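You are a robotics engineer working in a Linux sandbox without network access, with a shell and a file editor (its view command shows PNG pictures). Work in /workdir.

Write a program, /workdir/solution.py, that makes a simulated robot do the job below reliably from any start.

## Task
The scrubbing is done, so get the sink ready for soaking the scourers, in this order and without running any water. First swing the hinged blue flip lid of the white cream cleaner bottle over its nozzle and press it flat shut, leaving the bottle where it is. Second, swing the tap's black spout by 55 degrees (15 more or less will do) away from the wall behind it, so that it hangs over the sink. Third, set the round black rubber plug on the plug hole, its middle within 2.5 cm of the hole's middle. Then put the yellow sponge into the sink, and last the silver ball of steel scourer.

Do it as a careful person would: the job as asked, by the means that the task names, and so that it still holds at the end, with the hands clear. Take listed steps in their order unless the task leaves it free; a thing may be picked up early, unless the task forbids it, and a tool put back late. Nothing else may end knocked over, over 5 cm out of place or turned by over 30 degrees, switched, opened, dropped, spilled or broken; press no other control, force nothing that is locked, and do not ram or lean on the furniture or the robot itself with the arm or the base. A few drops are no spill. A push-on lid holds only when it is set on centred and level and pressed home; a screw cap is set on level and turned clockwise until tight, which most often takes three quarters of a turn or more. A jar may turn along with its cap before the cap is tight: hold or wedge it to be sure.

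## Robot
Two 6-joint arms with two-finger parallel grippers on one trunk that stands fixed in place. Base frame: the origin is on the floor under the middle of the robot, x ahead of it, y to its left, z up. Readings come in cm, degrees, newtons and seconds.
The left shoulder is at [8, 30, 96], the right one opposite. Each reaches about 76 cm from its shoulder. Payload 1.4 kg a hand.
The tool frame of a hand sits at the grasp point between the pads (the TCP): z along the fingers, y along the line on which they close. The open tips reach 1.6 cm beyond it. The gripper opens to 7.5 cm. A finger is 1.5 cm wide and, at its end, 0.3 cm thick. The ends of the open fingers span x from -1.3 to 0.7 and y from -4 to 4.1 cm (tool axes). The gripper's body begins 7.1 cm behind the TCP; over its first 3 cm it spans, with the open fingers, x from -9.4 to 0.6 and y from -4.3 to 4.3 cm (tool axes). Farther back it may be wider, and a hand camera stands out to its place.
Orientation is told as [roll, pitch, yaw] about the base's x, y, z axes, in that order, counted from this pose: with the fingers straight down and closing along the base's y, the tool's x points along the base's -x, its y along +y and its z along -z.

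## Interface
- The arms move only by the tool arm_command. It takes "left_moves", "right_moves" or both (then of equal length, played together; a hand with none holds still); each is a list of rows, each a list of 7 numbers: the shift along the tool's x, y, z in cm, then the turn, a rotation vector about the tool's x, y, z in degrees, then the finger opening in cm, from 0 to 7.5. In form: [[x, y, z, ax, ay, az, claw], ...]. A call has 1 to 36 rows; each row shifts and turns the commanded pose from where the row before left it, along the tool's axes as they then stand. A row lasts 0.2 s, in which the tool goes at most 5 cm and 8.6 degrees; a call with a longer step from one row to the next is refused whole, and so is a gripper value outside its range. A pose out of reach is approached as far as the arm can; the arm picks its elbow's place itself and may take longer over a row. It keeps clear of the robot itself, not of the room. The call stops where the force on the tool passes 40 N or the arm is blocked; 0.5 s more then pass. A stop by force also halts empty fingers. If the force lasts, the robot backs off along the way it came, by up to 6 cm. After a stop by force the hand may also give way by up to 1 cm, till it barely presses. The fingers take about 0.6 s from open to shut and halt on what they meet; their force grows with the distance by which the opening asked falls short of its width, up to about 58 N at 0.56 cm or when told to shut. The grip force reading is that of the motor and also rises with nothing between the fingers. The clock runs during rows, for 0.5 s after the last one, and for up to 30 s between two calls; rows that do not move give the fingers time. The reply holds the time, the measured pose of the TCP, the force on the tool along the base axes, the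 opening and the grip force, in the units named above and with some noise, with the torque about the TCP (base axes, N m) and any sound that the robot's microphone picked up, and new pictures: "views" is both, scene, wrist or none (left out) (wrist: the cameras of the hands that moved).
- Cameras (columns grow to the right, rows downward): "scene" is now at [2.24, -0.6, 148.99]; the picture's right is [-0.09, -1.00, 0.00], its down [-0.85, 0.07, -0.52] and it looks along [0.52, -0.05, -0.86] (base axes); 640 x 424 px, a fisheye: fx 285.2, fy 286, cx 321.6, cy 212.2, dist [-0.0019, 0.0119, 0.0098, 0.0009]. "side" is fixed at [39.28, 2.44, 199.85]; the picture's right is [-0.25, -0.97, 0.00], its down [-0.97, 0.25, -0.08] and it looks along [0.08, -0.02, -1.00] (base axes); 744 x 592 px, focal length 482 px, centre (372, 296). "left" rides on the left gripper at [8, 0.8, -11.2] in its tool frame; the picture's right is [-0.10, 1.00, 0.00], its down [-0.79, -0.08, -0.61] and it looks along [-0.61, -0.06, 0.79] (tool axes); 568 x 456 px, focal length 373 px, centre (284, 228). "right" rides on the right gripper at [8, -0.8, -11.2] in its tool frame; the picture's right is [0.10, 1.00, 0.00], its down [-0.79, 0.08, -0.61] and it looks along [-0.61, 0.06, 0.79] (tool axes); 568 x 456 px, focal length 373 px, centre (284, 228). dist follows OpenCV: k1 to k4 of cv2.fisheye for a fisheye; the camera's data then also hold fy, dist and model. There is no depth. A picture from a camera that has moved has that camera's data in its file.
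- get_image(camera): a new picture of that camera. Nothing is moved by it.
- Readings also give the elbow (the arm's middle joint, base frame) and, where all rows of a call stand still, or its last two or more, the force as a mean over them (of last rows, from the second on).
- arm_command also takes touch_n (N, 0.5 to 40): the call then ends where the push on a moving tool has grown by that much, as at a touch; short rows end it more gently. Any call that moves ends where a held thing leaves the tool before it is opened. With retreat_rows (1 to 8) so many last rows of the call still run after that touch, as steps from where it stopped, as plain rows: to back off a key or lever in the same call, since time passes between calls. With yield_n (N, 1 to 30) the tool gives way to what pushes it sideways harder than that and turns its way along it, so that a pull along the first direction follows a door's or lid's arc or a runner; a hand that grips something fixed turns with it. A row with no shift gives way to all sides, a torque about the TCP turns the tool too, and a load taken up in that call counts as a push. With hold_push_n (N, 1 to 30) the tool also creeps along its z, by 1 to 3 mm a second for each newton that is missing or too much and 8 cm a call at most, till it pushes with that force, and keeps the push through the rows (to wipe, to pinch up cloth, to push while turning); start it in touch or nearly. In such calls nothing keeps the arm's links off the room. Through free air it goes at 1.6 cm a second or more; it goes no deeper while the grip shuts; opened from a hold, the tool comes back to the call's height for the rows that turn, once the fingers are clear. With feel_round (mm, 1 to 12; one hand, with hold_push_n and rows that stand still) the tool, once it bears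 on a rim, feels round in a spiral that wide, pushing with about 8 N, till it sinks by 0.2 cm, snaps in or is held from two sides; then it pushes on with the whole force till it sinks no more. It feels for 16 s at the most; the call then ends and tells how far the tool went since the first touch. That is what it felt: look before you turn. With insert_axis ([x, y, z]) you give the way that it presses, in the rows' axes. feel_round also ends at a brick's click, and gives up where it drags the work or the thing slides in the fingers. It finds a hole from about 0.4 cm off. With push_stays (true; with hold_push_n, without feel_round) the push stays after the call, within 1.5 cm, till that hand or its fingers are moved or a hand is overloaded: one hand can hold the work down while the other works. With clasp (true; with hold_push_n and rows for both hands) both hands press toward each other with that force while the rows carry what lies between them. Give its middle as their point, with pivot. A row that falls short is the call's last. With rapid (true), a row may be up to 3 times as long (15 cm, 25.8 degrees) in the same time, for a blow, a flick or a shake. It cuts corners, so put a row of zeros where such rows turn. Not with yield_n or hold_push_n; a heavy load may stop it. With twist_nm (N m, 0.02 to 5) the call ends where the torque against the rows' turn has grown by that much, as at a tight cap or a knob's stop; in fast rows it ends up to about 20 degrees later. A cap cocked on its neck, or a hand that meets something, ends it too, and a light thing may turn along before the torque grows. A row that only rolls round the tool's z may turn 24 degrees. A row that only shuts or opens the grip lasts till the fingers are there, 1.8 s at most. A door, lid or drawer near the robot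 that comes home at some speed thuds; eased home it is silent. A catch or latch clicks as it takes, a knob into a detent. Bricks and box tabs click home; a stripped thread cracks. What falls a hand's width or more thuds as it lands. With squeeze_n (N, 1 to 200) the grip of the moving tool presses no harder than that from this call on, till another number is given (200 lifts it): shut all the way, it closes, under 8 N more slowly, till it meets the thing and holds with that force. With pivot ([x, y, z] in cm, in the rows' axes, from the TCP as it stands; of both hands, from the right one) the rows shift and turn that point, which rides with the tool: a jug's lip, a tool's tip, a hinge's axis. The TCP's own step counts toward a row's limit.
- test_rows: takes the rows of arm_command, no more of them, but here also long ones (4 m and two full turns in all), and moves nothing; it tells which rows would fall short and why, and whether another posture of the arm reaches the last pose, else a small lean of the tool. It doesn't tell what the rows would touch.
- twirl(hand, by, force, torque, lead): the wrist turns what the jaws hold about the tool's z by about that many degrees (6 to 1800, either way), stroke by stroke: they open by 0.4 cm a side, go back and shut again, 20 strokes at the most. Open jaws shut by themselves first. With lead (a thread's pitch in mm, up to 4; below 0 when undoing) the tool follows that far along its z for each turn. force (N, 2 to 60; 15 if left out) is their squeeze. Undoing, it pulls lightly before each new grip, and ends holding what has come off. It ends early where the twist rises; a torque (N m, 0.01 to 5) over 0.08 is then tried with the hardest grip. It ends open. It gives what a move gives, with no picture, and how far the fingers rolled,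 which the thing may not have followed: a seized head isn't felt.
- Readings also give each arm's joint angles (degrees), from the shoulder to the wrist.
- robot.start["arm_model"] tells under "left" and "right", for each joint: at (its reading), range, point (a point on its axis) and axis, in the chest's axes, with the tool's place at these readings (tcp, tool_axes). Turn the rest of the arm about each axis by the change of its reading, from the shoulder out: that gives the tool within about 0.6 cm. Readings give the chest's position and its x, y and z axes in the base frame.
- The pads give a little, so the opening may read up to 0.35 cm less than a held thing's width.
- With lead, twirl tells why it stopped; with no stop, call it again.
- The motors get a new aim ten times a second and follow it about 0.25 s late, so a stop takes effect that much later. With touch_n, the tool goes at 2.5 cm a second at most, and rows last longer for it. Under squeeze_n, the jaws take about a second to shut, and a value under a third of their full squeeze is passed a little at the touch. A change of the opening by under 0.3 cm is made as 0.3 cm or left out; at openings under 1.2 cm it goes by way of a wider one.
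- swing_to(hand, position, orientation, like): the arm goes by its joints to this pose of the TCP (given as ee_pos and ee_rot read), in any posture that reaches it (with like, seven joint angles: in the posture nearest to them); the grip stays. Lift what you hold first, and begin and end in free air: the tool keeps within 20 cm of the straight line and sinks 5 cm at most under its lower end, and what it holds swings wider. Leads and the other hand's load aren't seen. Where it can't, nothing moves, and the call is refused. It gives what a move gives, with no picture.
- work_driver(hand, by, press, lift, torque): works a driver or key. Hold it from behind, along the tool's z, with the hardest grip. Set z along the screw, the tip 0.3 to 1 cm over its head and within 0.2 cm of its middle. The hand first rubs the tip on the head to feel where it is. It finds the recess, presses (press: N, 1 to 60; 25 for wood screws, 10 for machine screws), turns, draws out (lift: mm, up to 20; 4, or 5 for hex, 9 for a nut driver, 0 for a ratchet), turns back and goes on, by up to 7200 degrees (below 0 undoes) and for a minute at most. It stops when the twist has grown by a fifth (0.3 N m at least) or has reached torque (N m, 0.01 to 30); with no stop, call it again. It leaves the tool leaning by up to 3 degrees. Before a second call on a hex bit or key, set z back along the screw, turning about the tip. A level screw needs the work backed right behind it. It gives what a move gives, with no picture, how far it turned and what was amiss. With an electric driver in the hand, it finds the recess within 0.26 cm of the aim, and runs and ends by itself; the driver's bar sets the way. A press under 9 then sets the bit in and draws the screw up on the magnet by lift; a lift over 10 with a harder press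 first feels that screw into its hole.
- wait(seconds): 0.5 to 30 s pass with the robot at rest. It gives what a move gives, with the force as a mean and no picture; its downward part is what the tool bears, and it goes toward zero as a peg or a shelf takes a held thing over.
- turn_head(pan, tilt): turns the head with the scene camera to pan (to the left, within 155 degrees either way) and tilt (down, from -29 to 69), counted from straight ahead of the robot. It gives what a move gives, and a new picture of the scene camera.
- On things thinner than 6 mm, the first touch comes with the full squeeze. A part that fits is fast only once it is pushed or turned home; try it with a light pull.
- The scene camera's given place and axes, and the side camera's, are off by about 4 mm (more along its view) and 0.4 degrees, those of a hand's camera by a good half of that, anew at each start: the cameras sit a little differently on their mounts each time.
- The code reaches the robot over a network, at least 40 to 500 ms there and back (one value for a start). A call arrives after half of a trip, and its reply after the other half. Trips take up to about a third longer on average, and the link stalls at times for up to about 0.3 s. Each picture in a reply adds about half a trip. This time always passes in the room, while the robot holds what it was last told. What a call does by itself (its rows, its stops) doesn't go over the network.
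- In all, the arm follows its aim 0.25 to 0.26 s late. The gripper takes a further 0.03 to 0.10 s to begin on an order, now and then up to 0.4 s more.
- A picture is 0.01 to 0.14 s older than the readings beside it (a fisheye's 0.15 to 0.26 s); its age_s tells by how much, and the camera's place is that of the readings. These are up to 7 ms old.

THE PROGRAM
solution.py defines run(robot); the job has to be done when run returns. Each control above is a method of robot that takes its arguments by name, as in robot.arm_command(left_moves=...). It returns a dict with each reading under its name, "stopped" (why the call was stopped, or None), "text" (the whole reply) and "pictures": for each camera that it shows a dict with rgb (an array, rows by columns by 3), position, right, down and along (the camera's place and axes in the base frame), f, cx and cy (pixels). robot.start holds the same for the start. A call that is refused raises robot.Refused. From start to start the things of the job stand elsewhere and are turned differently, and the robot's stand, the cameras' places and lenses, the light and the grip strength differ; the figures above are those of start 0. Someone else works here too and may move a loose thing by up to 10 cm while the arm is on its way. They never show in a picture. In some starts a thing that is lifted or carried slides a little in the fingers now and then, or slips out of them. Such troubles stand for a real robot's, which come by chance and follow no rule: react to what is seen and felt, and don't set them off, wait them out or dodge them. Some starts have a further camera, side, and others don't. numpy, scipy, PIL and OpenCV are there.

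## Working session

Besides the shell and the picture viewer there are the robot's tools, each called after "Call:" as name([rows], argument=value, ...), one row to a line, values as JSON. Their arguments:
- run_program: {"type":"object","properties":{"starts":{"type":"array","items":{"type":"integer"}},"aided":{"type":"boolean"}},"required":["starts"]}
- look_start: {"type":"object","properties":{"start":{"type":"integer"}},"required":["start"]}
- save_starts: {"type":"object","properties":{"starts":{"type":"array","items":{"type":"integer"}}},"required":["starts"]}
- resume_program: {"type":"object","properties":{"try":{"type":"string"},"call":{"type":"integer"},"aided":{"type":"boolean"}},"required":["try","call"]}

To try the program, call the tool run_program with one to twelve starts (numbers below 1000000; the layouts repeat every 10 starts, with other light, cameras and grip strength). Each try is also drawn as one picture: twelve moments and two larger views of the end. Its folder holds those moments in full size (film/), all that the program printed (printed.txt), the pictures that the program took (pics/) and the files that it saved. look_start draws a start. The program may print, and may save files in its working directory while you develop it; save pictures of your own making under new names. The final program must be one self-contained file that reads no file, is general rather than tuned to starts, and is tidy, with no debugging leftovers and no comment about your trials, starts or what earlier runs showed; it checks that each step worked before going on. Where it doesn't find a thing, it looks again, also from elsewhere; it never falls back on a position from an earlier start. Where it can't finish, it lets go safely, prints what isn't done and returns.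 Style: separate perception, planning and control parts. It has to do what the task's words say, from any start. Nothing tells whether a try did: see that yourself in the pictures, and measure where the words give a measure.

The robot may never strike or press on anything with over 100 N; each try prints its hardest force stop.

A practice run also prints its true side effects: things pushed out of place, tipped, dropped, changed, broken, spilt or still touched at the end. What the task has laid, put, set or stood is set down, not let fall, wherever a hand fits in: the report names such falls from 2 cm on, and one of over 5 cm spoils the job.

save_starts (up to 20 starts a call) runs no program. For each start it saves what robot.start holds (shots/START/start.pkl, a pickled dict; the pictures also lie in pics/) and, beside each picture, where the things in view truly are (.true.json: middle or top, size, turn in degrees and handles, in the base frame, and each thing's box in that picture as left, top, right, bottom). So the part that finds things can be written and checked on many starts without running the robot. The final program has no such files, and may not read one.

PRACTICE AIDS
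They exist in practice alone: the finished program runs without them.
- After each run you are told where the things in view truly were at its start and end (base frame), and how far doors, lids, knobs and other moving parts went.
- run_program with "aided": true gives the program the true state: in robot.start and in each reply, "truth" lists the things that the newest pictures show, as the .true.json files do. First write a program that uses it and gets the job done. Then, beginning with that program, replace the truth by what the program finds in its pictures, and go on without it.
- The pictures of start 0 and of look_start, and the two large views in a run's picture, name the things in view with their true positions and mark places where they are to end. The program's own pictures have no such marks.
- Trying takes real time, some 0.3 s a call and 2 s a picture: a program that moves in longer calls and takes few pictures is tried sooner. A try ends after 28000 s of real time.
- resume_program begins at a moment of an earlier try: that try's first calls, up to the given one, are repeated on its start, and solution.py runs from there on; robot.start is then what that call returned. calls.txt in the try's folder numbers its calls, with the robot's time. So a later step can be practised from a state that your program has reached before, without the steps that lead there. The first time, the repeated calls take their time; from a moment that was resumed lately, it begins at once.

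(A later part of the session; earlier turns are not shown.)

```bash
cd /workdir && cat src/30_perception.py
```

```text
# ======================================================================================
# Perception: each finder lays a model over a picture and looks for the place where it fits best
# ======================================================================================

def search(score, guess, spans, steps, rounds=7, cloud=160):
    """The best parameters near a guess, and their score: first a grid, then a shrinking cloud."""
    ticks = [g + np.arange(-(span // step), span // step + 1) * step for g, span, step in zip(guess, spans, steps)]
    tried = np.stack(np.meshgrid(*ticks), axis=-1).reshape(-1, len(guess))
    scores = np.concatenate([score(part) for part in np.array_split(tried, 1 + len(tried) // 4000)])
    middle, spread = tried[np.argmax(scores)], np.diag(np.square(steps, dtype=float))
    random = np.random.default_rng(0)
    for _ in range(rounds):
        tried = np.vstack([middle, random.multivariate_normal(middle, spread, cloud)])
        elite = tried[np.argsort(score(tried))[-cloud // 7:]]
        spread = (elite - middle).T @ (elite - middle) / len(elite) + 0.1 * spread
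        middle = elite.mean(axis=0)
    return middle, float(score(middle[None])[0])


def leaning(offsets, leans):
    """Offsets, tipped by small angles about x and y: the hand is never quite as level as it reads."""
    turns = np.radians(np.pad(leans, ((0, 0), (0, 1))))
    return offsets + np.cross(turns[:, None], offsets)


def lean_cost(leans):
    return np.sum((leans / 40.0) ** 2, axis=-1)


def brightness(camera, blur=0.8):
    return np.log(cv2.GaussianBlur(camera.rgb.mean(axis=2), (0, 0), blur) + 12.0)


def blueness(camera):
    """From -1 to 1: how much each pixel looks like the cap's blue plastic."""
    red, _, blue = np.moveaxis(cv2.GaussianBlur(camera.rgb, (0, 0), 0.6), -1, 0)
    return np.clip(((blue - red) / (blue + red + 25.0) - 0.19) / 0.06, -1.0, 1.0)


def sponginess(camera):
    """From -1 to 1: how much each pixel looks like the yellow sponge, and not the green cloth."""
    rgb = cv2.GaussianBlur(camera.rgb, (0, 0), 0.8) + 4.0
    red, yellow = np.log(rgb[..., 0] / rgb[..., 1]), np.log(rgb[..., 1] / rgb[..., 2])
    grey = (rgb.min(axis=2) > 40) & (rgb.max(axis=2) < 245) & (np.abs(yellow) < 0.35)
    if grey.any():
        red, yellow = red - np.median(red[grey]), yellow - np.median(yellow[grey])
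    vivid = (yellow > 0.5) & (rgb[..., 1] > 40)
    greenest = np.percentile(red[vivid], 15) if vivid.any() else 0.0
    limit = greenest + 0.08 if greenest < -0.1 else -0.15
    return np.clip(np.minimum.reduce([(red - limit) / 0.03, (0.2 - red) / 0.03, (yellow - 0.38) / 0.1]), -1, 1)


def coolness(camera):
    """Higher where the colour is bluer; the steel of the sink is a warm grey."""
    rgb = cv2.GaussianBlur(camera.rgb, (0, 0), 1.2) + 10.0
    return np.log(rgb[..., 2] / rgb[..., 0]) / 0.08


def roughness(camera, grain):
    """How much the picture varies in all directions at once, at about this many pixels."""
    image = brightness(camera, grain / 2)
    dx, dy = (cv2.Sobel(image, cv2.CV_32F, *order) * grain / 8 for order in ((1, 0), (0, 1)))
    xx, xy, yy = (cv2.GaussianBlur(v, (0, 0), 1.5 * grain) for v in (dx * dx, dx * dy, dy * dy))
    return 0.5 * np.log(np.maximum((xx + yy) / 2 - np.hypot((xx - yy) / 2, xy), 0.0) + 1e-5)


def seen_mean(camera, pixels, values):
    """The mean over the last axis of those values whose pixels are in sight."""
    seen = camera.sees(pixels)
    return np.sum(values * seen, axis=-1) / np.maximum(seen.sum(axis=-1), 0.6 * seen.shape[-1])


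def mean_at(camera, image, points):
    pixels = camera.project(points)
    return np.sum(sample(image, pixels), axis=-1) / pixels.shape[-2]


def across_rim(camera, image, rims, width):
    """The pixels of closed rims, and how much the image rises outward across them."""
    pixels = camera.project(rims)
    along = np.roll(pixels, -1, axis=-2) - np.roll(pixels, 1, axis=-2)
    out = along[..., ::-1] * [1, -1] / (np.linalg.norm(along, axis=-1, keepdims=True) + 1e-9)
    out *= width * np.sign(np.sum(out * (pixels - pixels.mean(axis=-2, keepdims=True)), (-2, -1), keepdims=True))
    return pixels, sample(image, pixels + out) - sample(image, pixels - out)


def ball_rims(camera, middles, scale=1.0, count=40):
    """The outline of the scourer, a flattened ball, as the camera sees it at each place."""
    radii = scale * np.array([SCOURER_RADIUS, SCOURER_RADIUS, SCOURER_SEEN_HEIGHT / 2])
    eye = (camera.position - middles) / radii
    far = np.linalg.norm(eye, axis=-1, keepdims=True)
    side = np.cross(eye, UP + [1e-3, 0, 0])
    side /= np.linalg.norm(side, axis=-1, keepdims=True)
    ring = circle(1.0, 0.0, count)[:, :2] @ np.stack([side, np.cross(eye / far, side)], axis=-2)
    size = np.sqrt(np.maximum(1 - 1 / far ** 2, 0.0))
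    return middles[:, None] + radii * ((eye / far ** 2)[:, None] + size[:, None] * ring)


class Silhouette:
    """Scores filled outlines by the evidence that they cover."""

    def __init__(self, camera, evidence, middle, radius):
        self.camera = camera
        pixel, reach = camera.project(middle), radius * camera.pixels_per_cm(middle)
        self.corner = np.clip(pixel - reach, 0, np.array(camera.shape[::-1]) - 2).astype(int)
        end = np.maximum(pixel + reach, self.corner + 2).astype(int)
        window = np.s_[self.corner[1]:end[1], self.corner[0]:end[0]]
        self.zoom = max(1, round(12 / camera.pixels_per_cm(middle)))
        self.evidence = cv2.resize(np.float32(evidence * ~camera.hidden)[window], None, fx=self.zoom, fy=self.zoom)

    def _mask(self, patches):
        mask = np.zeros(self.evidence.shape, np.uint8)
        for patch in patches:
            pixels = np.clip((self.camera.project(patch) - self.corner + 0.5) * self.zoom - 0.5, -2000, 2000)
            for polygon in np.round(pixels * 16).astype(np.int32).reshape(-1, *pixels.shape[-2:]):
                cv2.fillPoly(mask, [polygon], 1, shift=4)
        return mask

    def score(self, patches):
        """The share of the evidence that is covered, less what is covered and speaks against it."""
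        mask = self._mask(patches)
        return cv2.mean(self.evidence, mask)[0] * cv2.countNonZero(mask) / (self.total + 1.0)

    @cached_property
    def total(self):
        return float(np.maximum(self.evidence, 0).sum())

    def agreement(self, patches):
        """From -1 to 1: the mean evidence under the outline."""
        return cv2.mean(self.evidence, self._mask(patches))[0]


def walls(camera, bottom, top):
    """The side faces, between two rings of points, that are turned toward the camera."""
    faces = np.stack([bottom, top, np.roll(top, -1, axis=0), np.roll(bottom, -1, axis=0)], axis=1)
    outward = np.cross(faces[:, 3] - faces[:, 0], faces[:, 1] - faces[:, 0])
    return faces[np.sum(outward * (camera.position - faces[:, 0]), axis=-1) > 0]


def fit_fingers(camera, pose, gap):
    """How far a hand's camera sits from where it is told to be, in the tool frame, or None."""
    axes, image = tool_axes(pose), brightness(camera)
    share = np.linspace(0.0, len(FINGER_OUTLINE) - 1.0, 30)
    outline = np.stack([np.interp(share, np.arange(len(FINGER_OUTLINE)), v) for v in FINGER_OUTLINE.T], axis=-1)
    fingers = (outline + [0, gap / 2, 0]) * np.array([[[1, -1, 1]], [[1, 1, 1]]])

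    def score(shifts, width):
        pixels, rise = across_rim(camera, image, pose[:3] + (fingers - shifts[:, None, None]) @ axes.T, width)
        return np.tanh(rise[..., 1:-1]).mean(axis=(1, 2))

    shift, _ = search(partial(score, width=4.0), np.zeros(3), [0.9] * 3, [0.15] * 3, rounds=2)
    shift, quality = search(partial(score, width=1.2), shift, [0] * 3, [0.08] * 3)
    return shift if quality > 0.3 else None


def finger_mask(camera, pose, gap):
    """The pixels that a hand's own fingers and body cover."""
    outline = np.vstack([FINGER_OUTLINE, [(1.0, 3.0, -5.5), (1.0, 3.0, -7.0), (-4.5, 0.0, -6.0)]]) + [0, gap / 2, 0]
    body = np.array([(1.2, -9, -5.4), (1.2, 9, -5.4), (1.2, 9, -10.5), (1.2, -9, -10.5)])
    mask = np.zeros(camera.shape, np.uint8)
    for points in (outline, outline * [1, -1, 1], body):
        cv2.fillPoly(mask, [np.int32(camera.project(pose[:3] + points @ tool_axes(pose).T))], 1)
    return cv2.dilate(mask, np.ones((9, 9), np.uint8)) > 0


def sphere_mask(camera, centres, radii):
    mask = np.zeros(camera.shape, np.uint8)
    for centre, radius in zip(centres, radii):
        cv2.circle(mask, np.int32(camera.project(centre)), int(radius * camera.pixels_per_cm(centre)), 1, -1)
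    return mask > 0


def find_unit(camera):
    """The sink unit, by the dark inside of its bowl's rim and by its spout; or None."""
    image = brightness(camera, 1.2)
    grid = np.stack(np.meshgrid(np.arange(-25, 25, 0.1), np.arange(-25, 25, 0.1), [COUNTER_Z - 0.4]), axis=-1)
    rim = grid[np.abs(Kitchen(np.zeros(3), 0.0).past_rim(grid)) < 0.05]
    rim = rim[np.argsort(bearing(rim))][::len(rim) // 44]

    def score(tried, width):
        rims = rim @ turn_z(tried[:, 2]).transpose(0, 2, 1) + tried[:, None] * [1, 1, 0]
        pixels, rise = across_rim(camera, image, rims, width)
        return seen_mean(camera, pixels, np.tanh(rise / 0.3))

    best, _ = search(partial(score, width=5.0), [58.0, -12.0, 0.0], [24, 42, 30], [1.5, 1.5, 6], rounds=2)
    best, quality = search(partial(score, width=2.5), best, [0, 0, 0], [0.6, 0.6, 2])
    kitchen = Kitchen(np.array([*best[:2], DRAIN_Z]), best[2])
    kitchen.spout = find_spout(camera, kitchen)
    return kitchen if quality > 0.4 and kitchen.spout else None


def find_spout(camera, kitchen):
    """The spout, by its dark arch in front of the tiles; or None."""
    image = brightness(camera)
    line = Spout(np.zeros(3), 0.0).line(19)
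    line = np.vstack([np.linspace(line[0], line[1], 6)[1:-1], line[1:-1], line[-1:] + UP])

    def score(tried):
        pixels = camera.project(line @ turn_z(tried[:, 2]).transpose(0, 2, 1) + tried[:, None] * [1, 1, 0])
        along = np.gradient(pixels, axis=1)
        side = along[..., ::-1] * [1, -1] / (np.linalg.norm(along, axis=-1, keepdims=True) + 1e-9)
        flanks = [sample(image, pixels + s * side) for s in (-6.0, -2.5, 2.5, 6.0)]
        ridge = np.minimum(flanks[0], flanks[3]) - (flanks[1] + flanks[2] + sample(image, pixels)) / 3
        return seen_mean(camera, pixels, np.tanh(ridge / 1.2))

    tap = kitchen.from_unit(TAP_AT)
    best, quality = search(score, [*tap[:2], kitchen.yaw - 150.0], [4, 4, 70], [1.0, 0.8, 3.5])
    return Spout(np.array([*best[:2], 0.0]), best[2]) if quality > 0.35 else None


def fit_nozzle(camera, spout):
    """The middle of the nozzle as a hand's camera has it, or None."""
    image, middle = brightness(camera), spout.nozzle(np.mean(NOZZLE_Z))
    side = heading(bearing(middle - camera.position) + 90.0)
    half = (NOZZLE_Z[1] - NOZZLE_Z[0]) / 2

    def band(radius, low, high):
        edge = np.linspace(low, high, 10)[:, None] * UP
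        return np.vstack([edge + radius * side, edge[::-1] - radius * side])

    def score(tried, width):
        def rise(offsets):
            pixels, values = across_rim(camera, image, tried[:, None, :3] + leaning(offsets, tried[:, 3:]), width)
            return pixels, np.tanh(values / 0.5)

        mouth, tube = rise(circle(NOZZLE_RADIUS - 0.1, -half, 20)), rise(band(SPOUT_RADIUS, half + 0.5, half + 3.5))
        pixels, sleeve = rise(band(NOZZLE_RADIUS, 0.5 - half, half - 1.0))
        collar = [mean_at(camera, image, tried[:, None, :3] + leaning(circle(0.3, z, 4), tried[:, 3:]))
                  for z in (half - 0.2, half + 1.8)]
        return (seen_mean(camera, *mouth) + seen_mean(camera, *tube) + seen_mean(camera, pixels, np.abs(sleeve))
                + 0.3 * np.tanh(collar[0] - collar[1])) / 3.3 - lean_cost(tried[:, 3:])

    best, _ = search(partial(score, width=7.0), [*middle, 0, 0], [3.5, 3.5, 2.5, 0, 0], [0.5, 0.35, 0.5, 2, 2], 4)
    best, quality = search(partial(score, width=2.0), best, [0] * 5, [0.3, 0.15, 0.2, 1.5, 1.5])
    return best[:3] if quality > 0.35 else None


def cap_patches(camera, bottle, lean=(0.0, 0.0)):
    """The blue faces of the cap and its lid."""
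    ring = circle(CAP_RADIUS, 0.0, 20)
    level = ring @ turn_z(bottle.yaw).T
    across = ring[:, 1:2] * heading(bottle.yaw + 90.0)
    lid = [bottle.on_lid(HINGE_OUT - ring[:, :1], out, bottle.angle) + across - bottle.top
           for out in (0.0, LID_THICKNESS)]
    low, high, inner, outer = bottle.top + leaning(
        np.vstack([level - CAP_HEIGHT * UP, level, *lid]), np.array([lean])).reshape(4, -1, 3)
    return [walls(camera, low, high), walls(camera, inner, outer), inner, outer,
            *([high] if camera.position[2] > bottle.top[2] else [])]


def find_bottle(camera, kitchen):
    """The cleaner, by its blue cap over a white shoulder and a blue label; or None."""
    blue, image = blueness(camera), brightness(camera)
    white = np.clip((image - np.median(image[image > 3.0])) / 0.2, -1, 1) - np.maximum(blue, 0)

    def score(tried):
        tops = np.pad(tried, ((0, 0), (0, 1)), constant_values=CAP_Z)[:, None]
        near = heading(bearing(camera.position - tops))
        return (mean_at(camera, blue, tops + circle(1.6, 0.0, 8)) + mean_at(camera, blue, tops + 2 * near - UP) / 2
                + mean_at(camera, white, tops + 2.3 * near + circle(1.0, -4.0, 6))
                + mean_at(camera, blue, tops + 2.3 * near + circle(1.2, -10.5, 6)) / 2) / 3

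    place, quality = search(score, kitchen.from_unit([-2.0, 22.0, 0.0])[:2], [26, 46], [0.6, 0.6], rounds=2)
    if quality < 0.5:
        return None
    top = np.array([*place, CAP_Z])
    silhouette = Silhouette(camera, blue, top + UP, 6.0)

    def bottle(v):
        return Bottle(np.array([*v[:2], CAP_Z]), wrap(v[2]), OPEN_LID)

    return bottle(search(lambda tried: np.array([silhouette.score(cap_patches(camera, bottle(v))) for v in tried]),
                         [*place, 0], [0, 0, 180], [0.3, 0.3, 10], rounds=5, cloud=50)[0])


def fit_bottle(camera, bottle):
    """The cap and the lid's angle as a hand's camera has them, or None."""
    blue = blueness(camera)
    silhouette = Silhouette(camera, blue, bottle.top, 8.0)

    def patches(v):
        return cap_patches(camera, Bottle(v[:3], v[3], max(v[4], 0.0)), v[5:])

    def score(tried):
        return (np.array([silhouette.score(patches(v)) for v in tried])
                - lean_cost(tried[:, 5:]) - ((tried[:, 3] - bottle.yaw) / 100) ** 2)

    ring = circle(CAP_RADIUS - 0.5, -CAP_HEIGHT / 2, 12)
    ring = ring[ring @ (camera.position - bottle.top) > 0]
    lid = bottle.on_lid(np.array([[1.2], [2.2], [3.2]]), LID_THICKNESS / 2, bottle.angle) - bottle.top
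    neck = np.array([(0, 0, -CAP_HEIGHT - 1.5)]) + 1.8 * heading(bearing(camera.position - bottle.top))
    top, _ = search(lambda tried: mean_at(camera, blue, tried[:, None] + np.vstack([ring, lid]))
                    - mean_at(camera, blue, tried[:, None] + neck) - np.sum((tried - bottle.top) ** 2, axis=1) / 200,
                    bottle.top, [3] * 3, [0.3] * 3, rounds=2)
    best, _ = search(score, [*top, bottle.yaw, 75, 0, 0], [0, 0, 0, 0, 75, 0, 0],
                     [0.4, 0.4, 0.3, 6, 7.5, 2, 2], rounds=12, cloud=100)
    return Bottle(best[:3], best[3], max(best[4], 0.0)) if silhouette.agreement(patches(best)) > 0.6 else None


def resting_places(camera, kitchen):
    """The points of the unit's top and of the bowl's floor that this camera has in plain sight."""
    grid = np.stack(np.meshgrid(*(np.arange(low + 2, high - 3, 0.6) for low, high in (UNIT_X, UNIT_Y)), [0.0]), axis=-1)
    places = kitchen.from_unit(grid.reshape(-1, 3))
    top, floor = (places[kitchen.past_rim(places) > 0] + COUNTER_Z * UP,
                  places[kitchen.past_rim(places) < -3] + FLOOR_Z * UP)
    past_near_rim = kitchen.past_rim(camera.on_level(camera.project(floor), COUNTER_Z)) < 0
    places = np.vstack([top, floor[past_near_rim]])
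    bodies = [(np.linspace(a, b, 6), np.full(6, radius)) for a, b, radius in kitchen.capsules(tuple(SIZES))]
    behind = sphere_mask(camera, *map(np.concatenate, zip(*bodies)))
    pixels = camera.project(places + 1.5 * UP)
    return places[camera.sees(pixels) & (sample(behind.astype(np.float32), pixels) < 0.5)]


def plug_score(camera, image, tried, width):
    """A dark disc with a sharp rim, and a bright knob over its middle."""
    def at(offsets):
        return tried[:, None, :3] + leaning(offsets, tried[:, 3:])

    pixels, rise = across_rim(camera, image, at(circle(PLUG_RADIUS, 0.3, 36)), width)
    inner = np.median(sample(image, camera.project(at(circle(PLUG_RADIUS - 0.7, 0.4, 12)))), axis=-1)
    knob = mean_at(camera, image, at(circle(KNOB_RADIUS / 2, PLUG_HEIGHT - 0.3, 6)))
    return (0.75 * seen_mean(camera, pixels, np.tanh(rise / 0.5)) + 0.25 * np.tanh(knob - inner)
            - lean_cost(tried[:, 3:]))


def scourer_score(camera, cues, tried):
    """A patch that is rougher and of a cooler grey than its surroundings."""
    middles = tried + SCOURER_HEIGHT / 2 * UP
    inner = camera.project(np.concatenate([ball_rims(camera, middles, s, 12) for s in (0.35, 0.6, 0.85)], axis=1))
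    outer = camera.project(ball_rims(camera, middles, 1.25, 20))
    return sum(np.tanh(np.percentile(sample(cue, inner), 30, axis=-1) - np.median(sample(cue, outer), axis=-1))
               for cue in cues) / len(cues)


def find_plug(camera, kitchen):
    places = resting_places(camera, kitchen)
    tried = np.pad(places, ((0, 0), (0, 2)))
    scores = plug_score(camera, brightness(camera), tried, 2.0)
    return Thing("plug", places[np.argmax(scores)]) if scores.max() > 0.55 else None


def find_scourer(camera, kitchen):
    places = resting_places(camera, kitchen)
    places = places[np.linalg.norm(places - kitchen.drain, axis=1) > DRAIN_RADIUS + 1]
    rgb, image = cv2.GaussianBlur(camera.rgb, (0, 0), 1.0) + 10, brightness(camera, 1.0)
    vivid = np.clip(np.log(rgb.max(axis=2) / rgb.min(axis=2)) - 0.3, 0.0, 0.5)
    dark = np.clip(np.median(image[image > 3.0]) - image - 0.5, 0.0, 0.5)
    scores = scourer_score(camera, (roughness(camera, 1.2) / 1.5, coolness(camera)), places)
    scores -= 3 * mean_at(camera, vivid + dark, places[:, None] + circle(2.0, 2.0, 12))
    return Thing("scourer", places[np.argmax(scores)]) if scores.max() > 0.45 else None


def sponge_patches(camera, sponge, lean=(0.0, 0.0)):
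    outline = np.pad(SPONGE_OUTLINE, ((0, 0), (0, 1)))
    outline = (outline[::-1] * [1, -1, 1] if sponge.flipped else outline) @ turn_z(sponge.yaw).T
    bottom, top = sponge.base + leaning(
        np.vstack([outline, outline + SPONGE_HEIGHT * UP]), np.array([lean])).reshape(2, -1, 3)
    return [walls(camera, bottom, top), top]


def find_sponge(camera, kitchen):
    yellow, places = sponginess(camera), resting_places(camera, kitchen)
    base = places[np.argmax(mean_at(camera, yellow, places[:, None] + np.vstack(
        [circle(radius, SPONGE_HEIGHT, 10) for radius in (1.5, 3.5, 4.5)])))]
    silhouette = Silhouette(camera, yellow, base, 11.0)
    fits = []
    for flipped in (False, True):
        def sponge(v):
            return Thing("sponge", np.array([*v[:2], base[2] + 0.4]), wrap(v[2]), flipped)

        best, score = search(lambda tried: np.array([silhouette.score(sponge_patches(camera, sponge(v))) for v in tried]),
                             [*base[:2], 0], [0.8, 0.8, 180], [0.8, 0.8, 12], rounds=5, cloud=50)
        fits.append((score, sponge(best)))
    score, found = max(fits, key=lambda fit: fit[0])
    return found if score > 0.4 and silhouette.agreement(sponge_patches(camera, found)) > 0.4 else None


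def fit_plug(camera, plug, span):
    """First by its darkness; then by the rubber's own shade, which tells it from its shadow."""
    image, cool = brightness(camera, 1.0), coolness(camera)
    best, _ = search(partial(plug_score, camera, image, width=7.0), [*plug.base, 0, 0],
                     [span, span, min(span, 1.8), 0, 0], [0.3, 0.3, 0.45, 2, 2], rounds=3)
    rubber = camera.project(best[:3] + circle(PLUG_RADIUS - 1.1, DISC_HEIGHT, 24))
    unlike = np.tanh(np.hypot((image - np.median(sample(image, rubber))) / 0.45,
                              (cool - np.median(sample(cool, rubber))) / 2.5))
    disc, knob = circle(PLUG_RADIUS, 0.0, 48), circle(KNOB_RADIUS, PLUG_HEIGHT - KNOB_HEIGHT, 16)
    away = heading(bearing(best[:3] - camera.position))
    for ring, height in ((disc, DISC_HEIGHT), (knob, KNOB_HEIGHT)):
        ring[ring @ away > 0, 2] += height

    def score(tried, width):
        rims = [tried[:, None, :3] + leaning(ring, tried[:, 3:]) for ring in (disc, knob)]
        pixels, rise = across_rim(camera, image, rims[1], width)
        return (seen_mean(camera, *across_rim(camera, unlike, rims[0], width))
                - 0.25 * seen_mean(camera, pixels, np.tanh(rise / 0.5)) - lean_cost(tried[:, 3:]))

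    best, _ = search(partial(score, width=3.0), [*best[:3], 0, 0], [1.6, 1.6, 1.6, 0, 0], [0.16, 0.16, 0.2, 2, 2], 4)
    best, quality = search(partial(score, width=2.0), best, [0] * 5, [0.1, 0.1, 0.1, 1.5, 1.5])
    stem = np.array([(PLUG_HEIGHT - KNOB_HEIGHT) * UP])
    return Thing("plug", best[:3] + (leaning(stem, best[None, 3:]) - stem)[0, 0]) if quality > 0.35 else None


def fit_scourer(camera, scourer, span):
    image, cool = brightness(camera, 1.0), coolness(camera)
    patch = partial(scourer_score, camera, (roughness(camera, 2.5) / 1.5, cool))

    def score(tried):
        rims = ball_rims(camera, tried + SCOURER_HEIGHT / 2 * UP, count=64)
        pixels, rise = across_rim(camera, image, rims, 2.0)
        edge = np.tanh(np.abs(rise) / 0.3) - np.tanh(2 * across_rim(camera, cool, rims, 3.0)[1])
        return seen_mean(camera, pixels, edge) + 0.5 * patch(tried)

    best, _ = search(patch, scourer.base, [span, span, min(span, 1.5)], [0.5, 0.5, 0.5], rounds=3)
    best, quality = search(score, best, [0.8, 0.8, 1.0], [0.16, 0.16, 0.25])
    return Thing("scourer", best) if quality > 0.7 else None


def fit_sponge(camera, sponge, span):
    yellow = sponginess(camera)
    silhouette = Silhouette(camera, yellow, sponge.base, 10.0 + span)

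    def score(tried):
        return np.array([silhouette.score(sponge_patches(camera, replace(sponge, base=v[:3], yaw=v[3]), v[4:]))
                         for v in tried]) - lean_cost(tried[:, 4:]) / 4

    best, quality = search(score, [*sponge.base, sponge.yaw, 0, 0], [span, span, 0, 0, 0, 0],
                           [0.7, 0.7, 0.6, 4, 2, 2], rounds=14, cloud=100)
    return replace(sponge, base=best[:3], yaw=best[3], lean=best[4:]) if quality > 0.6 else None


def fit_drain(camera, drain):
    """The middle of the plug hole's chrome ring as a hand's camera has it, or None."""
    rough, image = roughness(camera, 2.0), brightness(camera)

    def strainer(tried):
        return (mean_at(camera, rough, tried[:, None, :3] + np.vstack([circle(r, -0.3, 10) for r in (0.8, 1.8)]))
                - mean_at(camera, rough, tried[:, None, :3] + circle(DRAIN_RADIUS + 1.0, 0.0, 16)))

    def score(tried):
        rims = tried[:, None, :3] + leaning(circle(DRAIN_RADIUS, 0.0, 48), tried[:, 3:])
        pixels, rise = across_rim(camera, image, rims, 1.5)
        return seen_mean(camera, pixels, np.tanh(np.abs(rise) / 0.15)) + 0.2 * strainer(tried) - lean_cost(tried[:, 3:])

    best, quality = search(strainer, drain, [5, 5, 0], [0.4, 0.4, 0.01], rounds=2)
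    best, _ = search(score, [*best, 0, 0], [1.5, 1.0, 1.6, 0, 0], [0.12, 0.12, 0.2, 2, 2])
    return best[:3] if quality > 0.7 else None


FINDERS = {"plug": find_plug, "sponge": find_sponge, "scourer": find_scourer}
FITTERS = {"plug": fit_plug, "sponge": fit_sponge, "scourer": fit_scourer}
```

```bash
cd /workdir && cat src/40_planning.py src/45_plans.py
```

```text
# ======================================================================================
# Planning
# ======================================================================================

WANTED_GAP = 3.5                        # room between the arm and anything else, where it can be had
LEAST_SLACK = 0.9                       # reach that is kept in hand for corrections
FULL_OPENING = 7.5
LIFT = 4.0                              # a thing is raised and lowered straight over this height


class ArmModel:
    """Closed-form kinematics of one arm, and the spheres that cover it."""

    def __init__(self, description, chest, side):
        points = np.array(description["point"]) + chest
        axes = np.array(description["tool_axes"])
        wrist = points[6] + axes[2] * ((points[5] - points[6]) @ axes[2])
        self.side = side
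        self.foot = points[0] * [1, 1, 0]
        self.shoulder = np.array([apart(points[1], points[0]), points[1][2]])
        self.upper = np.linalg.norm(points[3] - points[1])
        self.fore = np.linalg.norm(points[4] - points[3])
        self.link = np.linalg.norm(wrist - points[4])
        self.wrist_in_tool = axes @ (wrist - chest - description["tcp"])
        self.ranges = np.delete(description["range"], 2, axis=0)
        bend = np.arccos((points[3] - points[1]) @ (points[4] - points[3]) / (self.upper * self.fore))
        self.crank = description["at"][3] - np.degrees(bend)

    def facing(self, point):
        return float(bearing(np.asarray(point)[:3] - self.foot))

    def chain(self, poses):
        """The joints' angles; a point on the axis and the axis of the first four; the reach to spare."""
        axes = tool_axes(poses)
        wrist = poses[..., :3] + axes @ self.wrist_in_tool
        swing = bearing(wrist - self.foot)
        out, across = heading(swing), heading(swing + 90.0)
        fingers = axes[..., 2]
        pitch = np.arctan2(np.sum(fingers * out, -1), fingers[..., 2]) % (2 * np.pi)
        link = np.sin(pitch)[..., None] * out + np.cos(pitch)[..., None] * UP
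        shoulder, end = self.foot + self.shoulder[0] * out + self.shoulder[1] * UP, wrist - self.link * link
        span = np.linalg.norm(end - shoulder, axis=-1)

        def corner(a, b, opposite):
            return np.arccos(np.clip((a ** 2 + b ** 2 - opposite ** 2) / (2 * a * b), -1, 1))

        lean = np.arctan2(np.sum((end - shoulder) * out, -1), (end - shoulder)[..., 2])
        lean -= corner(self.upper, span, self.fore)
        bend = np.pi - corner(self.upper, self.fore, span) + np.radians(self.crank)
        nod = np.pi / 2 + np.arcsin(np.clip(np.sum(fingers * across, -1), -1, 1))
        roll = np.pi - np.arccos(np.clip(np.sum(np.cross(link, across) * axes[..., 0], -1), -1, 1))
        angles = np.degrees(np.stack([np.radians(swing), lean, bend, pitch - lean - bend, nod, roll], axis=-1))
        elbow = shoulder + self.upper * (np.sin(lean)[..., None] * out + np.cos(lean)[..., None] * UP)
        return (angles, np.stack([self.foot + 0 * end, shoulder, elbow, end], axis=-2),
                np.stack([UP + 0 * end, across, across, across], axis=-2), self.upper + self.fore - span)

    def slack(self, poses):
        """How far the arm is from full stretch in cm, or from a joint's end in steps of 5 degrees."""
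        angles, _, _, spare = self.chain(poses)
        margins = np.minimum(angles - self.ranges[:, 0], self.ranges[:, 1] - angles)
        return np.minimum(spare, margins[..., 1:].min(axis=-1) / 5.0)

    def cover(self, poses, opening, load):
        """Spheres over hand, arm and load (x, y, z, radius in the tool frame)."""
        rows = [(-4.4, 0, -13, 3.5), (-4.4, 0, -17, 3.5), (-8.4, 0, -18, 3.5), (3.0, 0, -13, 1.0),
                (8.6, 0.8 if self.side == "left" else -0.8, -12, 2.0), *load]
        for s in (-1, 1):
            y = s * opening / 2
            rows += [(-0.3, y + 0.2 * s, 0.9, 0.6), (-0.8, y + 0.5 * s, -2, 1.3),
                     (-1.4, y + 1.1 * s, -5, 1.9), (-5.0, y + 1.1 * s, -5.8, 1.9),
                     (-2.0, 2.3 * s, -9, 2.7), (-7.0, 2.3 * s, -9, 2.7)]
        rows = np.array(rows, dtype=float)
        hand = poses[..., None, :3] + np.einsum("...ij,kj->...ki", tool_axes(poses), rows[:, :3])
        joints, share = self.chain(poses)[1], np.linspace(0.0, 1.0, 5)[:, None]
        forearm = joints[..., 2:3, :] * (1 - share) + joints[..., 3:, :] * share
        radii = np.concatenate([rows[:, 3], [5.5, 5.0, 4.5, 4.5, 4.5]])
        return np.concatenate([hand, forearm], axis=-2), radii


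def free_space(kitchen, points, ignore=()):
    """The distance from points to the nearest obstacle."""
    x, y, z = np.moveaxis(kitchen.to_unit(points), -1, 0)
    top = COUNTER_Z + np.clip(y - UNIT_Y[1], 0.0, 2.0)
    q = np.stack([kitchen.past_rim(points) + BOWL_FILLET, FLOOR_Z + BOWL_FILLET - z], axis=-1)
    cavity = BOWL_FILLET - np.linalg.norm(np.maximum(q, 0), axis=-1) - np.minimum(q.max(-1), 0)
    room = np.minimum.reduce([np.maximum.reduce([z - top, UNIT_X[0] - x, cavity]),
                              UNIT_X[1] - x, y - SIDE_WALL_Y])
    for a, b, radius in kitchen.capsules(ignore):
        share = np.clip((points - a) @ (b - a) / ((b - a) @ (b - a)), 0.0, 1.0)
        room = np.minimum(room, np.linalg.norm(points - a - share[..., None] * (b - a), axis=-1) - radius)
    return room


def hazard(arm, kitchen, poses, opening, ignore=(), load=()):
    """A cost for each pose: it grows as room or reach runs out, and is endless where they do."""
    (centres, radii), slack = arm.cover(poses, opening, load), arm.slack(poses)
    gaps = free_space(kitchen, centres, ignore) - radii
    cost = np.sum(np.maximum(WANTED_GAP - gaps, 0.0) ** 2, axis=-1) / 4
    cost += 3 * np.maximum(2.2 - slack, 0.0) ** 2
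    return np.where((gaps.min(-1) < -0.3) | (slack < LEAST_SLACK), np.inf, cost)


def plan_way(arm, kitchen, start, goal, opening, load=(), ignore=()):
    """The poses of the cheapest clear way to the goal, or None."""
    nodes = [start, goal]
    for end, (back, up, lean) in product((start, goal), (
            (0, 4, 0), (0, 9, 8), (0, 16, 22), (6, 1, 0), (12, 3, 0), (8, 9, 0), (4, 15, 0))):
        nodes.append(backed_off(end, back, up) + [0, 0, 0, 0, lean])
    for radius, swing, (z, tilt) in product((27, 36, 45), (-8, 8, 24, 40, 56),
                                            ((95, 32), (102, 45), (115, 72))):
        yaw = swing if arm.side == "right" else -swing
        nodes.append(pose_at(arm.foot + radius * heading(yaw) + z * UP, yaw, tilt))
    nodes = np.array(nodes)
    usable = np.isfinite(hazard(arm, kitchen, nodes, opening, ignore, load))
    usable[:2] = True
    nodes = nodes[usable]
    first, second = np.triu_indices(len(nodes), 1)
    length = pose_gap(nodes[first], nodes[second])
    first, second, length = (v[length < 30] for v in (first, second, length))
    share = (np.arange(10)[:, None] + 0.5) / 10
    poses = nodes[first][:, None] * (1 - share) + nodes[second][:, None] * share
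    cost = hazard(arm, kitchen, poses, opening, ignore, load)
    leaving = (first == 0)[:, None] & (share.T * length[:, None] < 2.5)
    cost[leaving] = np.minimum(cost[leaving], 30.0)
    graph = np.zeros((len(nodes), len(nodes)))
    graph[first, second] = np.nan_to_num(2.0 + length * (1.0 + cost.mean(-1)), posinf=0.0)
    total, before = dijkstra(graph, directed=False, indices=0, return_predecessors=True)
    if not np.isfinite(total[1]):
        return None
    way, node = [], 1
    while node != 0:
        way.append(nodes[node])
        node = before[node]
    return way[::-1]



def cheapest(options):
    """The plan of the (cost, plan) pair that costs least, or None if none can be done."""
    cost, plan = min(options, key=lambda option: option[0], default=(np.inf, None))
    return plan if np.isfinite(cost) else None


def rest_pose(arm):
    """Folded back and to the side, out of the head camera's view of the sink."""
    yaw = 25.0 if arm.side == "left" else -8.0
    return pose_at(arm.foot + 29 * heading(yaw) + 108 * UP, yaw, 60.0)


def plan_lookout(arm, kitchen, target):
    """A pose from which the hand's camera looks down on a point from afar, or None."""
    poses = np.array([pose_at(target, arm.facing(target) + skew, tilt)
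                      for skew, tilt in product((-30, -15, 0, 15, 30), (-15, -5, 5, 15, 25))])
    poses[:, :3] += tool_axes(poses) @ [8.0, 0.0, -24.0]
    return cheapest(zip(hazard(arm, kitchen, poses, FULL_OPENING) + poses[:, 4] / 5, poses))


def lid_poses(bottle, yaw, tilt):
    """Shut fingers, lying along the hinge, get behind the lid and carry it over until it lies flat.

    Their lower edge bears on the lid well away from the hinge, where a light push turns it.
    """
    back = heading(bottle.yaw)

    def at(angle):
        edge = bottle.on_lid(2.6, LID_THICKNESS, angle)
        return pose_at(edge + 1.3 * UP + 0.3 * back - 0.4 * heading(yaw), yaw, tilt)

    behind = shifted(at(bottle.angle), 2.8 * (back if bottle.angle > 70.0 else UP))
    return {"view": backed_off(shifted(at(0.0), 1.5 * back - 0.6 * UP), 7.5),
            "beside": backed_off(behind, 5.0),
            "behind": behind,
            "sweep": [at(angle) for angle in np.linspace(bottle.angle, 0.0, 9)]}


def plan_lid(arms, kitchen):
    """The arm, yaw and tilt with which to shut the lid."""
    options = []
    for arm, side, skew, tilt in product(arms, (-90, 90), range(-40, 41, 10), (75, 82, 89, 96)):
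        yaw = wrap(kitchen.bottle.yaw + side + skew)
        poses = np.vstack(list(lid_poses(kitchen.bottle, yaw, tilt).values()))
        cost = hazard(arm, kitchen, poses, 0.0, ("lid",)).max() + (skew / 20) ** 2 + abs(tilt - 82) / 10
        options.append((cost + 5 * (arm.side == "left"), (arm.side, yaw, tilt)))
    return cheapest(options)


def spout_poses(spout, swing, yaw, tilt):
    """The hand holds the nozzle and carries it round, turning half as far as the spout."""
    return [pose_at(replace(spout, yaw=spout.yaw + turn).nozzle(102.0), yaw + turn / 2, tilt)
            for turn in np.linspace(0.0, swing, 8)]


def plan_spout(arms, kitchen, swing):
    """The arm, yaw and tilt with which to swing the spout."""
    options = []
    for arm, skew, tilt in product(arms, range(-30, 31, 10), (86, 92, 98, 104)):
        yaw = arm.facing(kitchen.spout.nozzle(0.0)) + skew
        poses = spout_poses(kitchen.spout, swing, yaw, tilt)
        poses = np.array([backed_off(poses[0], 7.0), *poses, backed_off(poses[-1], 7.0)])
        cost = hazard(arm, kitchen, poses, 5.0, ("spout",)).max() + (skew / 20) ** 2 + abs(tilt - 90) / 10
        options.append((cost, (arm.side, yaw, tilt)))
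    return cheapest(options)


@dataclass
class Grip:
    """For one kind of thing: the fingers' opening, their squeeze, their least gap on it, the best tilt."""
    opening: float
    squeeze: float
    least_gap: float
    tilt: float


GRIPS = {"plug": Grip(5.0, 25, 0.5, 22), "sponge": Grip(FULL_OPENING, 14, 0.5, 38),
         "scourer": Grip(FULL_OPENING, 10, 0.8, 25)}


@dataclass
class Grasp:
    """How a thing is taken; `corner` picks one of the sponge's corners."""
    side: str
    yaw: float
    tilt: float
    corner: int = 0


class Load:
    """A thing in the hand, as it lies there at one pose."""

    def __init__(self, thing, pose):
        self.name, self.tilt = thing.name, pose[4]
        self.offset = (thing.base - pose[:3]) @ turn_z(pose[3])
        radius, height = SIZES[thing.name]
        ring = thing.base + circle(radius - height / 2, height / 2, 6)
        self.spheres = [(*centre, height / 2) for centre in (ring - pose[:3]) @ tool_axes(pose)]

    def pose_for(self, spot, yaw, tilt):
        """The hand's pose that brings the thing to rest on a spot."""
        return pose_at(spot - turn_z(yaw) @ self.offset, yaw, tilt)


def sponge_corner(sponge, corner):
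    """Where a corner of the sponge is, and the heading from it into the sponge."""
    x, y, inward = SPONGE_CORNERS[corner]
    mirror = -1 if sponge.flipped else 1
    offset = leaning(np.array([[x, mirror * y, 0.0]]) @ turn_z(sponge.yaw).T, np.array([sponge.lean]))
    return sponge.base + offset[0, 0], wrap(sponge.yaw + mirror * inward)


def grasp_pose(thing, grasp):
    """The plug is held by its knob, the scourer round its middle, the sponge by a corner."""
    if thing.name == "sponge":
        tip, inward = sponge_corner(thing, grasp.corner)
        point = tip + 2.7 * heading(inward) - 0.5 * heading(grasp.yaw) + 2.1 * UP
    else:
        point = thing.base - 0.3 * heading(grasp.yaw) + (2.5 if thing.name == "plug" else 2.2) * UP
    return pose_at(point, grasp.yaw, grasp.tilt)


def view_pose(pose):
    """From here the hand's camera has a clear sight of what the hand will have at that pose."""
    return backed_off(pose, 6.0, 0.8)


def entry_pose(pose):
    """From here the fingers slide forward round a thing, so that they can't land on top of it."""
    return shifted(pose, 0.7 * UP - 2.8 * heading(pose[3]))


def plan_grasp(arm, kitchen, thing):
    """The best grasp of a thing by this arm, or None."""
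    grip, radial = GRIPS[thing.name], arm.facing(thing.base)
    if thing.name == "sponge":
        yaws = [(wrap(sponge_corner(thing, corner)[1] + skew), corner, (skew / 7) ** 2)
                for corner, skew in product(range(len(SPONGE_CORNERS)), (-14, -7, 0, 7, 14))]
    else:
        yaws = [(radial + skew, 0, 0.0) for skew in range(-75, 76, 15)]
    options = []
    for (yaw, corner, cost), tilt in product(yaws, range(6, 58, 4)):
        grasp = Grasp(arm.side, yaw, tilt, corner)
        pose = grasp_pose(thing, grasp)
        poses = np.array([view_pose(pose), entry_pose(pose), pose, shifted(pose, LIFT * UP)])
        if arm.slack(poses).min() >= LEAST_SLACK:
            cost += hazard(arm, kitchen, poses, grip.opening, (thing.name,)).sum()
            options.append((cost + (wrap(yaw - radial) / 35) ** 2 + ((tilt - grip.tilt) / 10) ** 2, grasp))
    return cheapest(options)


def room_around(kitchen, name, spots):
    """How far a thing at each spot would be from the other loose things."""
    return np.min([np.linalg.norm(spots - other.base, axis=-1) - SIZES[name][0] - SIZES[other.name][0]
                   for other in kitchen.things.values() if other.name != name] + [np.full(len(spots), 9.0)], axis=0)


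def goal_spots(kitchen, name):
    """Where a thing may end: the plug on the plug hole, the others on the bowl's floor."""
    if name == "plug":
        return kitchen.drain[None]
    spots = kitchen.from_unit([(x, y, FLOOR_Z) for x, y in product(np.arange(-7, 11, 2.0), np.arange(-9, 10, 2.0))])
    return spots[kitchen.past_rim(spots) < -SIZES[name][0] - 3.0]


def counter_spots(kitchen, name):
    """Where a thing may be put aside: on the near part of the drainboard, which both arms reach."""
    radius = SIZES[name][0]
    spots = kitchen.from_unit([(x, y, COUNTER_Z) for x, y in product(range(-22, -5, 3), range(22, 44, 3))])
    return spots[(kitchen.past_rim(spots) > radius) & (kitchen.to_unit(spots)[:, 0] > UNIT_X[0] + radius + 2)]


def plan_place(arm, kitchen, load, spots):
    """The best of some spots and the hand's yaw and tilt for setting a load down there, or None."""
    room = room_around(kitchen, load.name, spots)
    options = [(spot, arm.facing(spot) + skew, tilt, 4 * max(3.5 - gap, 0.0) ** 2 + (skew / 30) ** 2)
               for (spot, gap), skew, tilt in product(zip(spots, room), range(-45, 46, 15), range(10, 52, 5))
               if gap > 0.5]
    if not options:
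        return None
    poses = np.array([load.pose_for(*option[:3]) for option in options])
    opening = GRIPS[load.name].opening
    costs = (np.array([option[3] for option in options]) + ((poses[:, 4] - load.tilt) / 6) ** 2
             + hazard(arm, kitchen, shifted(poses, 0.3 * UP), opening, (load.name,))
             + hazard(arm, kitchen, shifted(poses, LIFT * UP), opening, (load.name,), load.spheres)
             + hazard(arm, kitchen, np.array([view_pose(pose) for pose in poses]), opening, (load.name,)))
    return cheapest(zip(costs, (option[:3] for option in options)))


def plan_transfer(arms, kitchen, thing):
    """A grasp, and whether that hand also reaches the goal; the right hand is the nearer to the sink."""
    relay = None
    for arm in sorted(arms, key=lambda arm: arm.side != "right"):
        grasp = plan_grasp(arm, kitchen, thing)
        if grasp is None:
            continue
        load = Load(thing, grasp_pose(thing, grasp))
        if arm.side == "right" and plan_place(arm, kitchen, load, goal_spots(kitchen, thing.name)):
            return grasp, True
        if arm.side == "left" and plan_place(arm, kitchen, load, counter_spots(kitchen, thing.name)):
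            relay = grasp, False
    return relay
```

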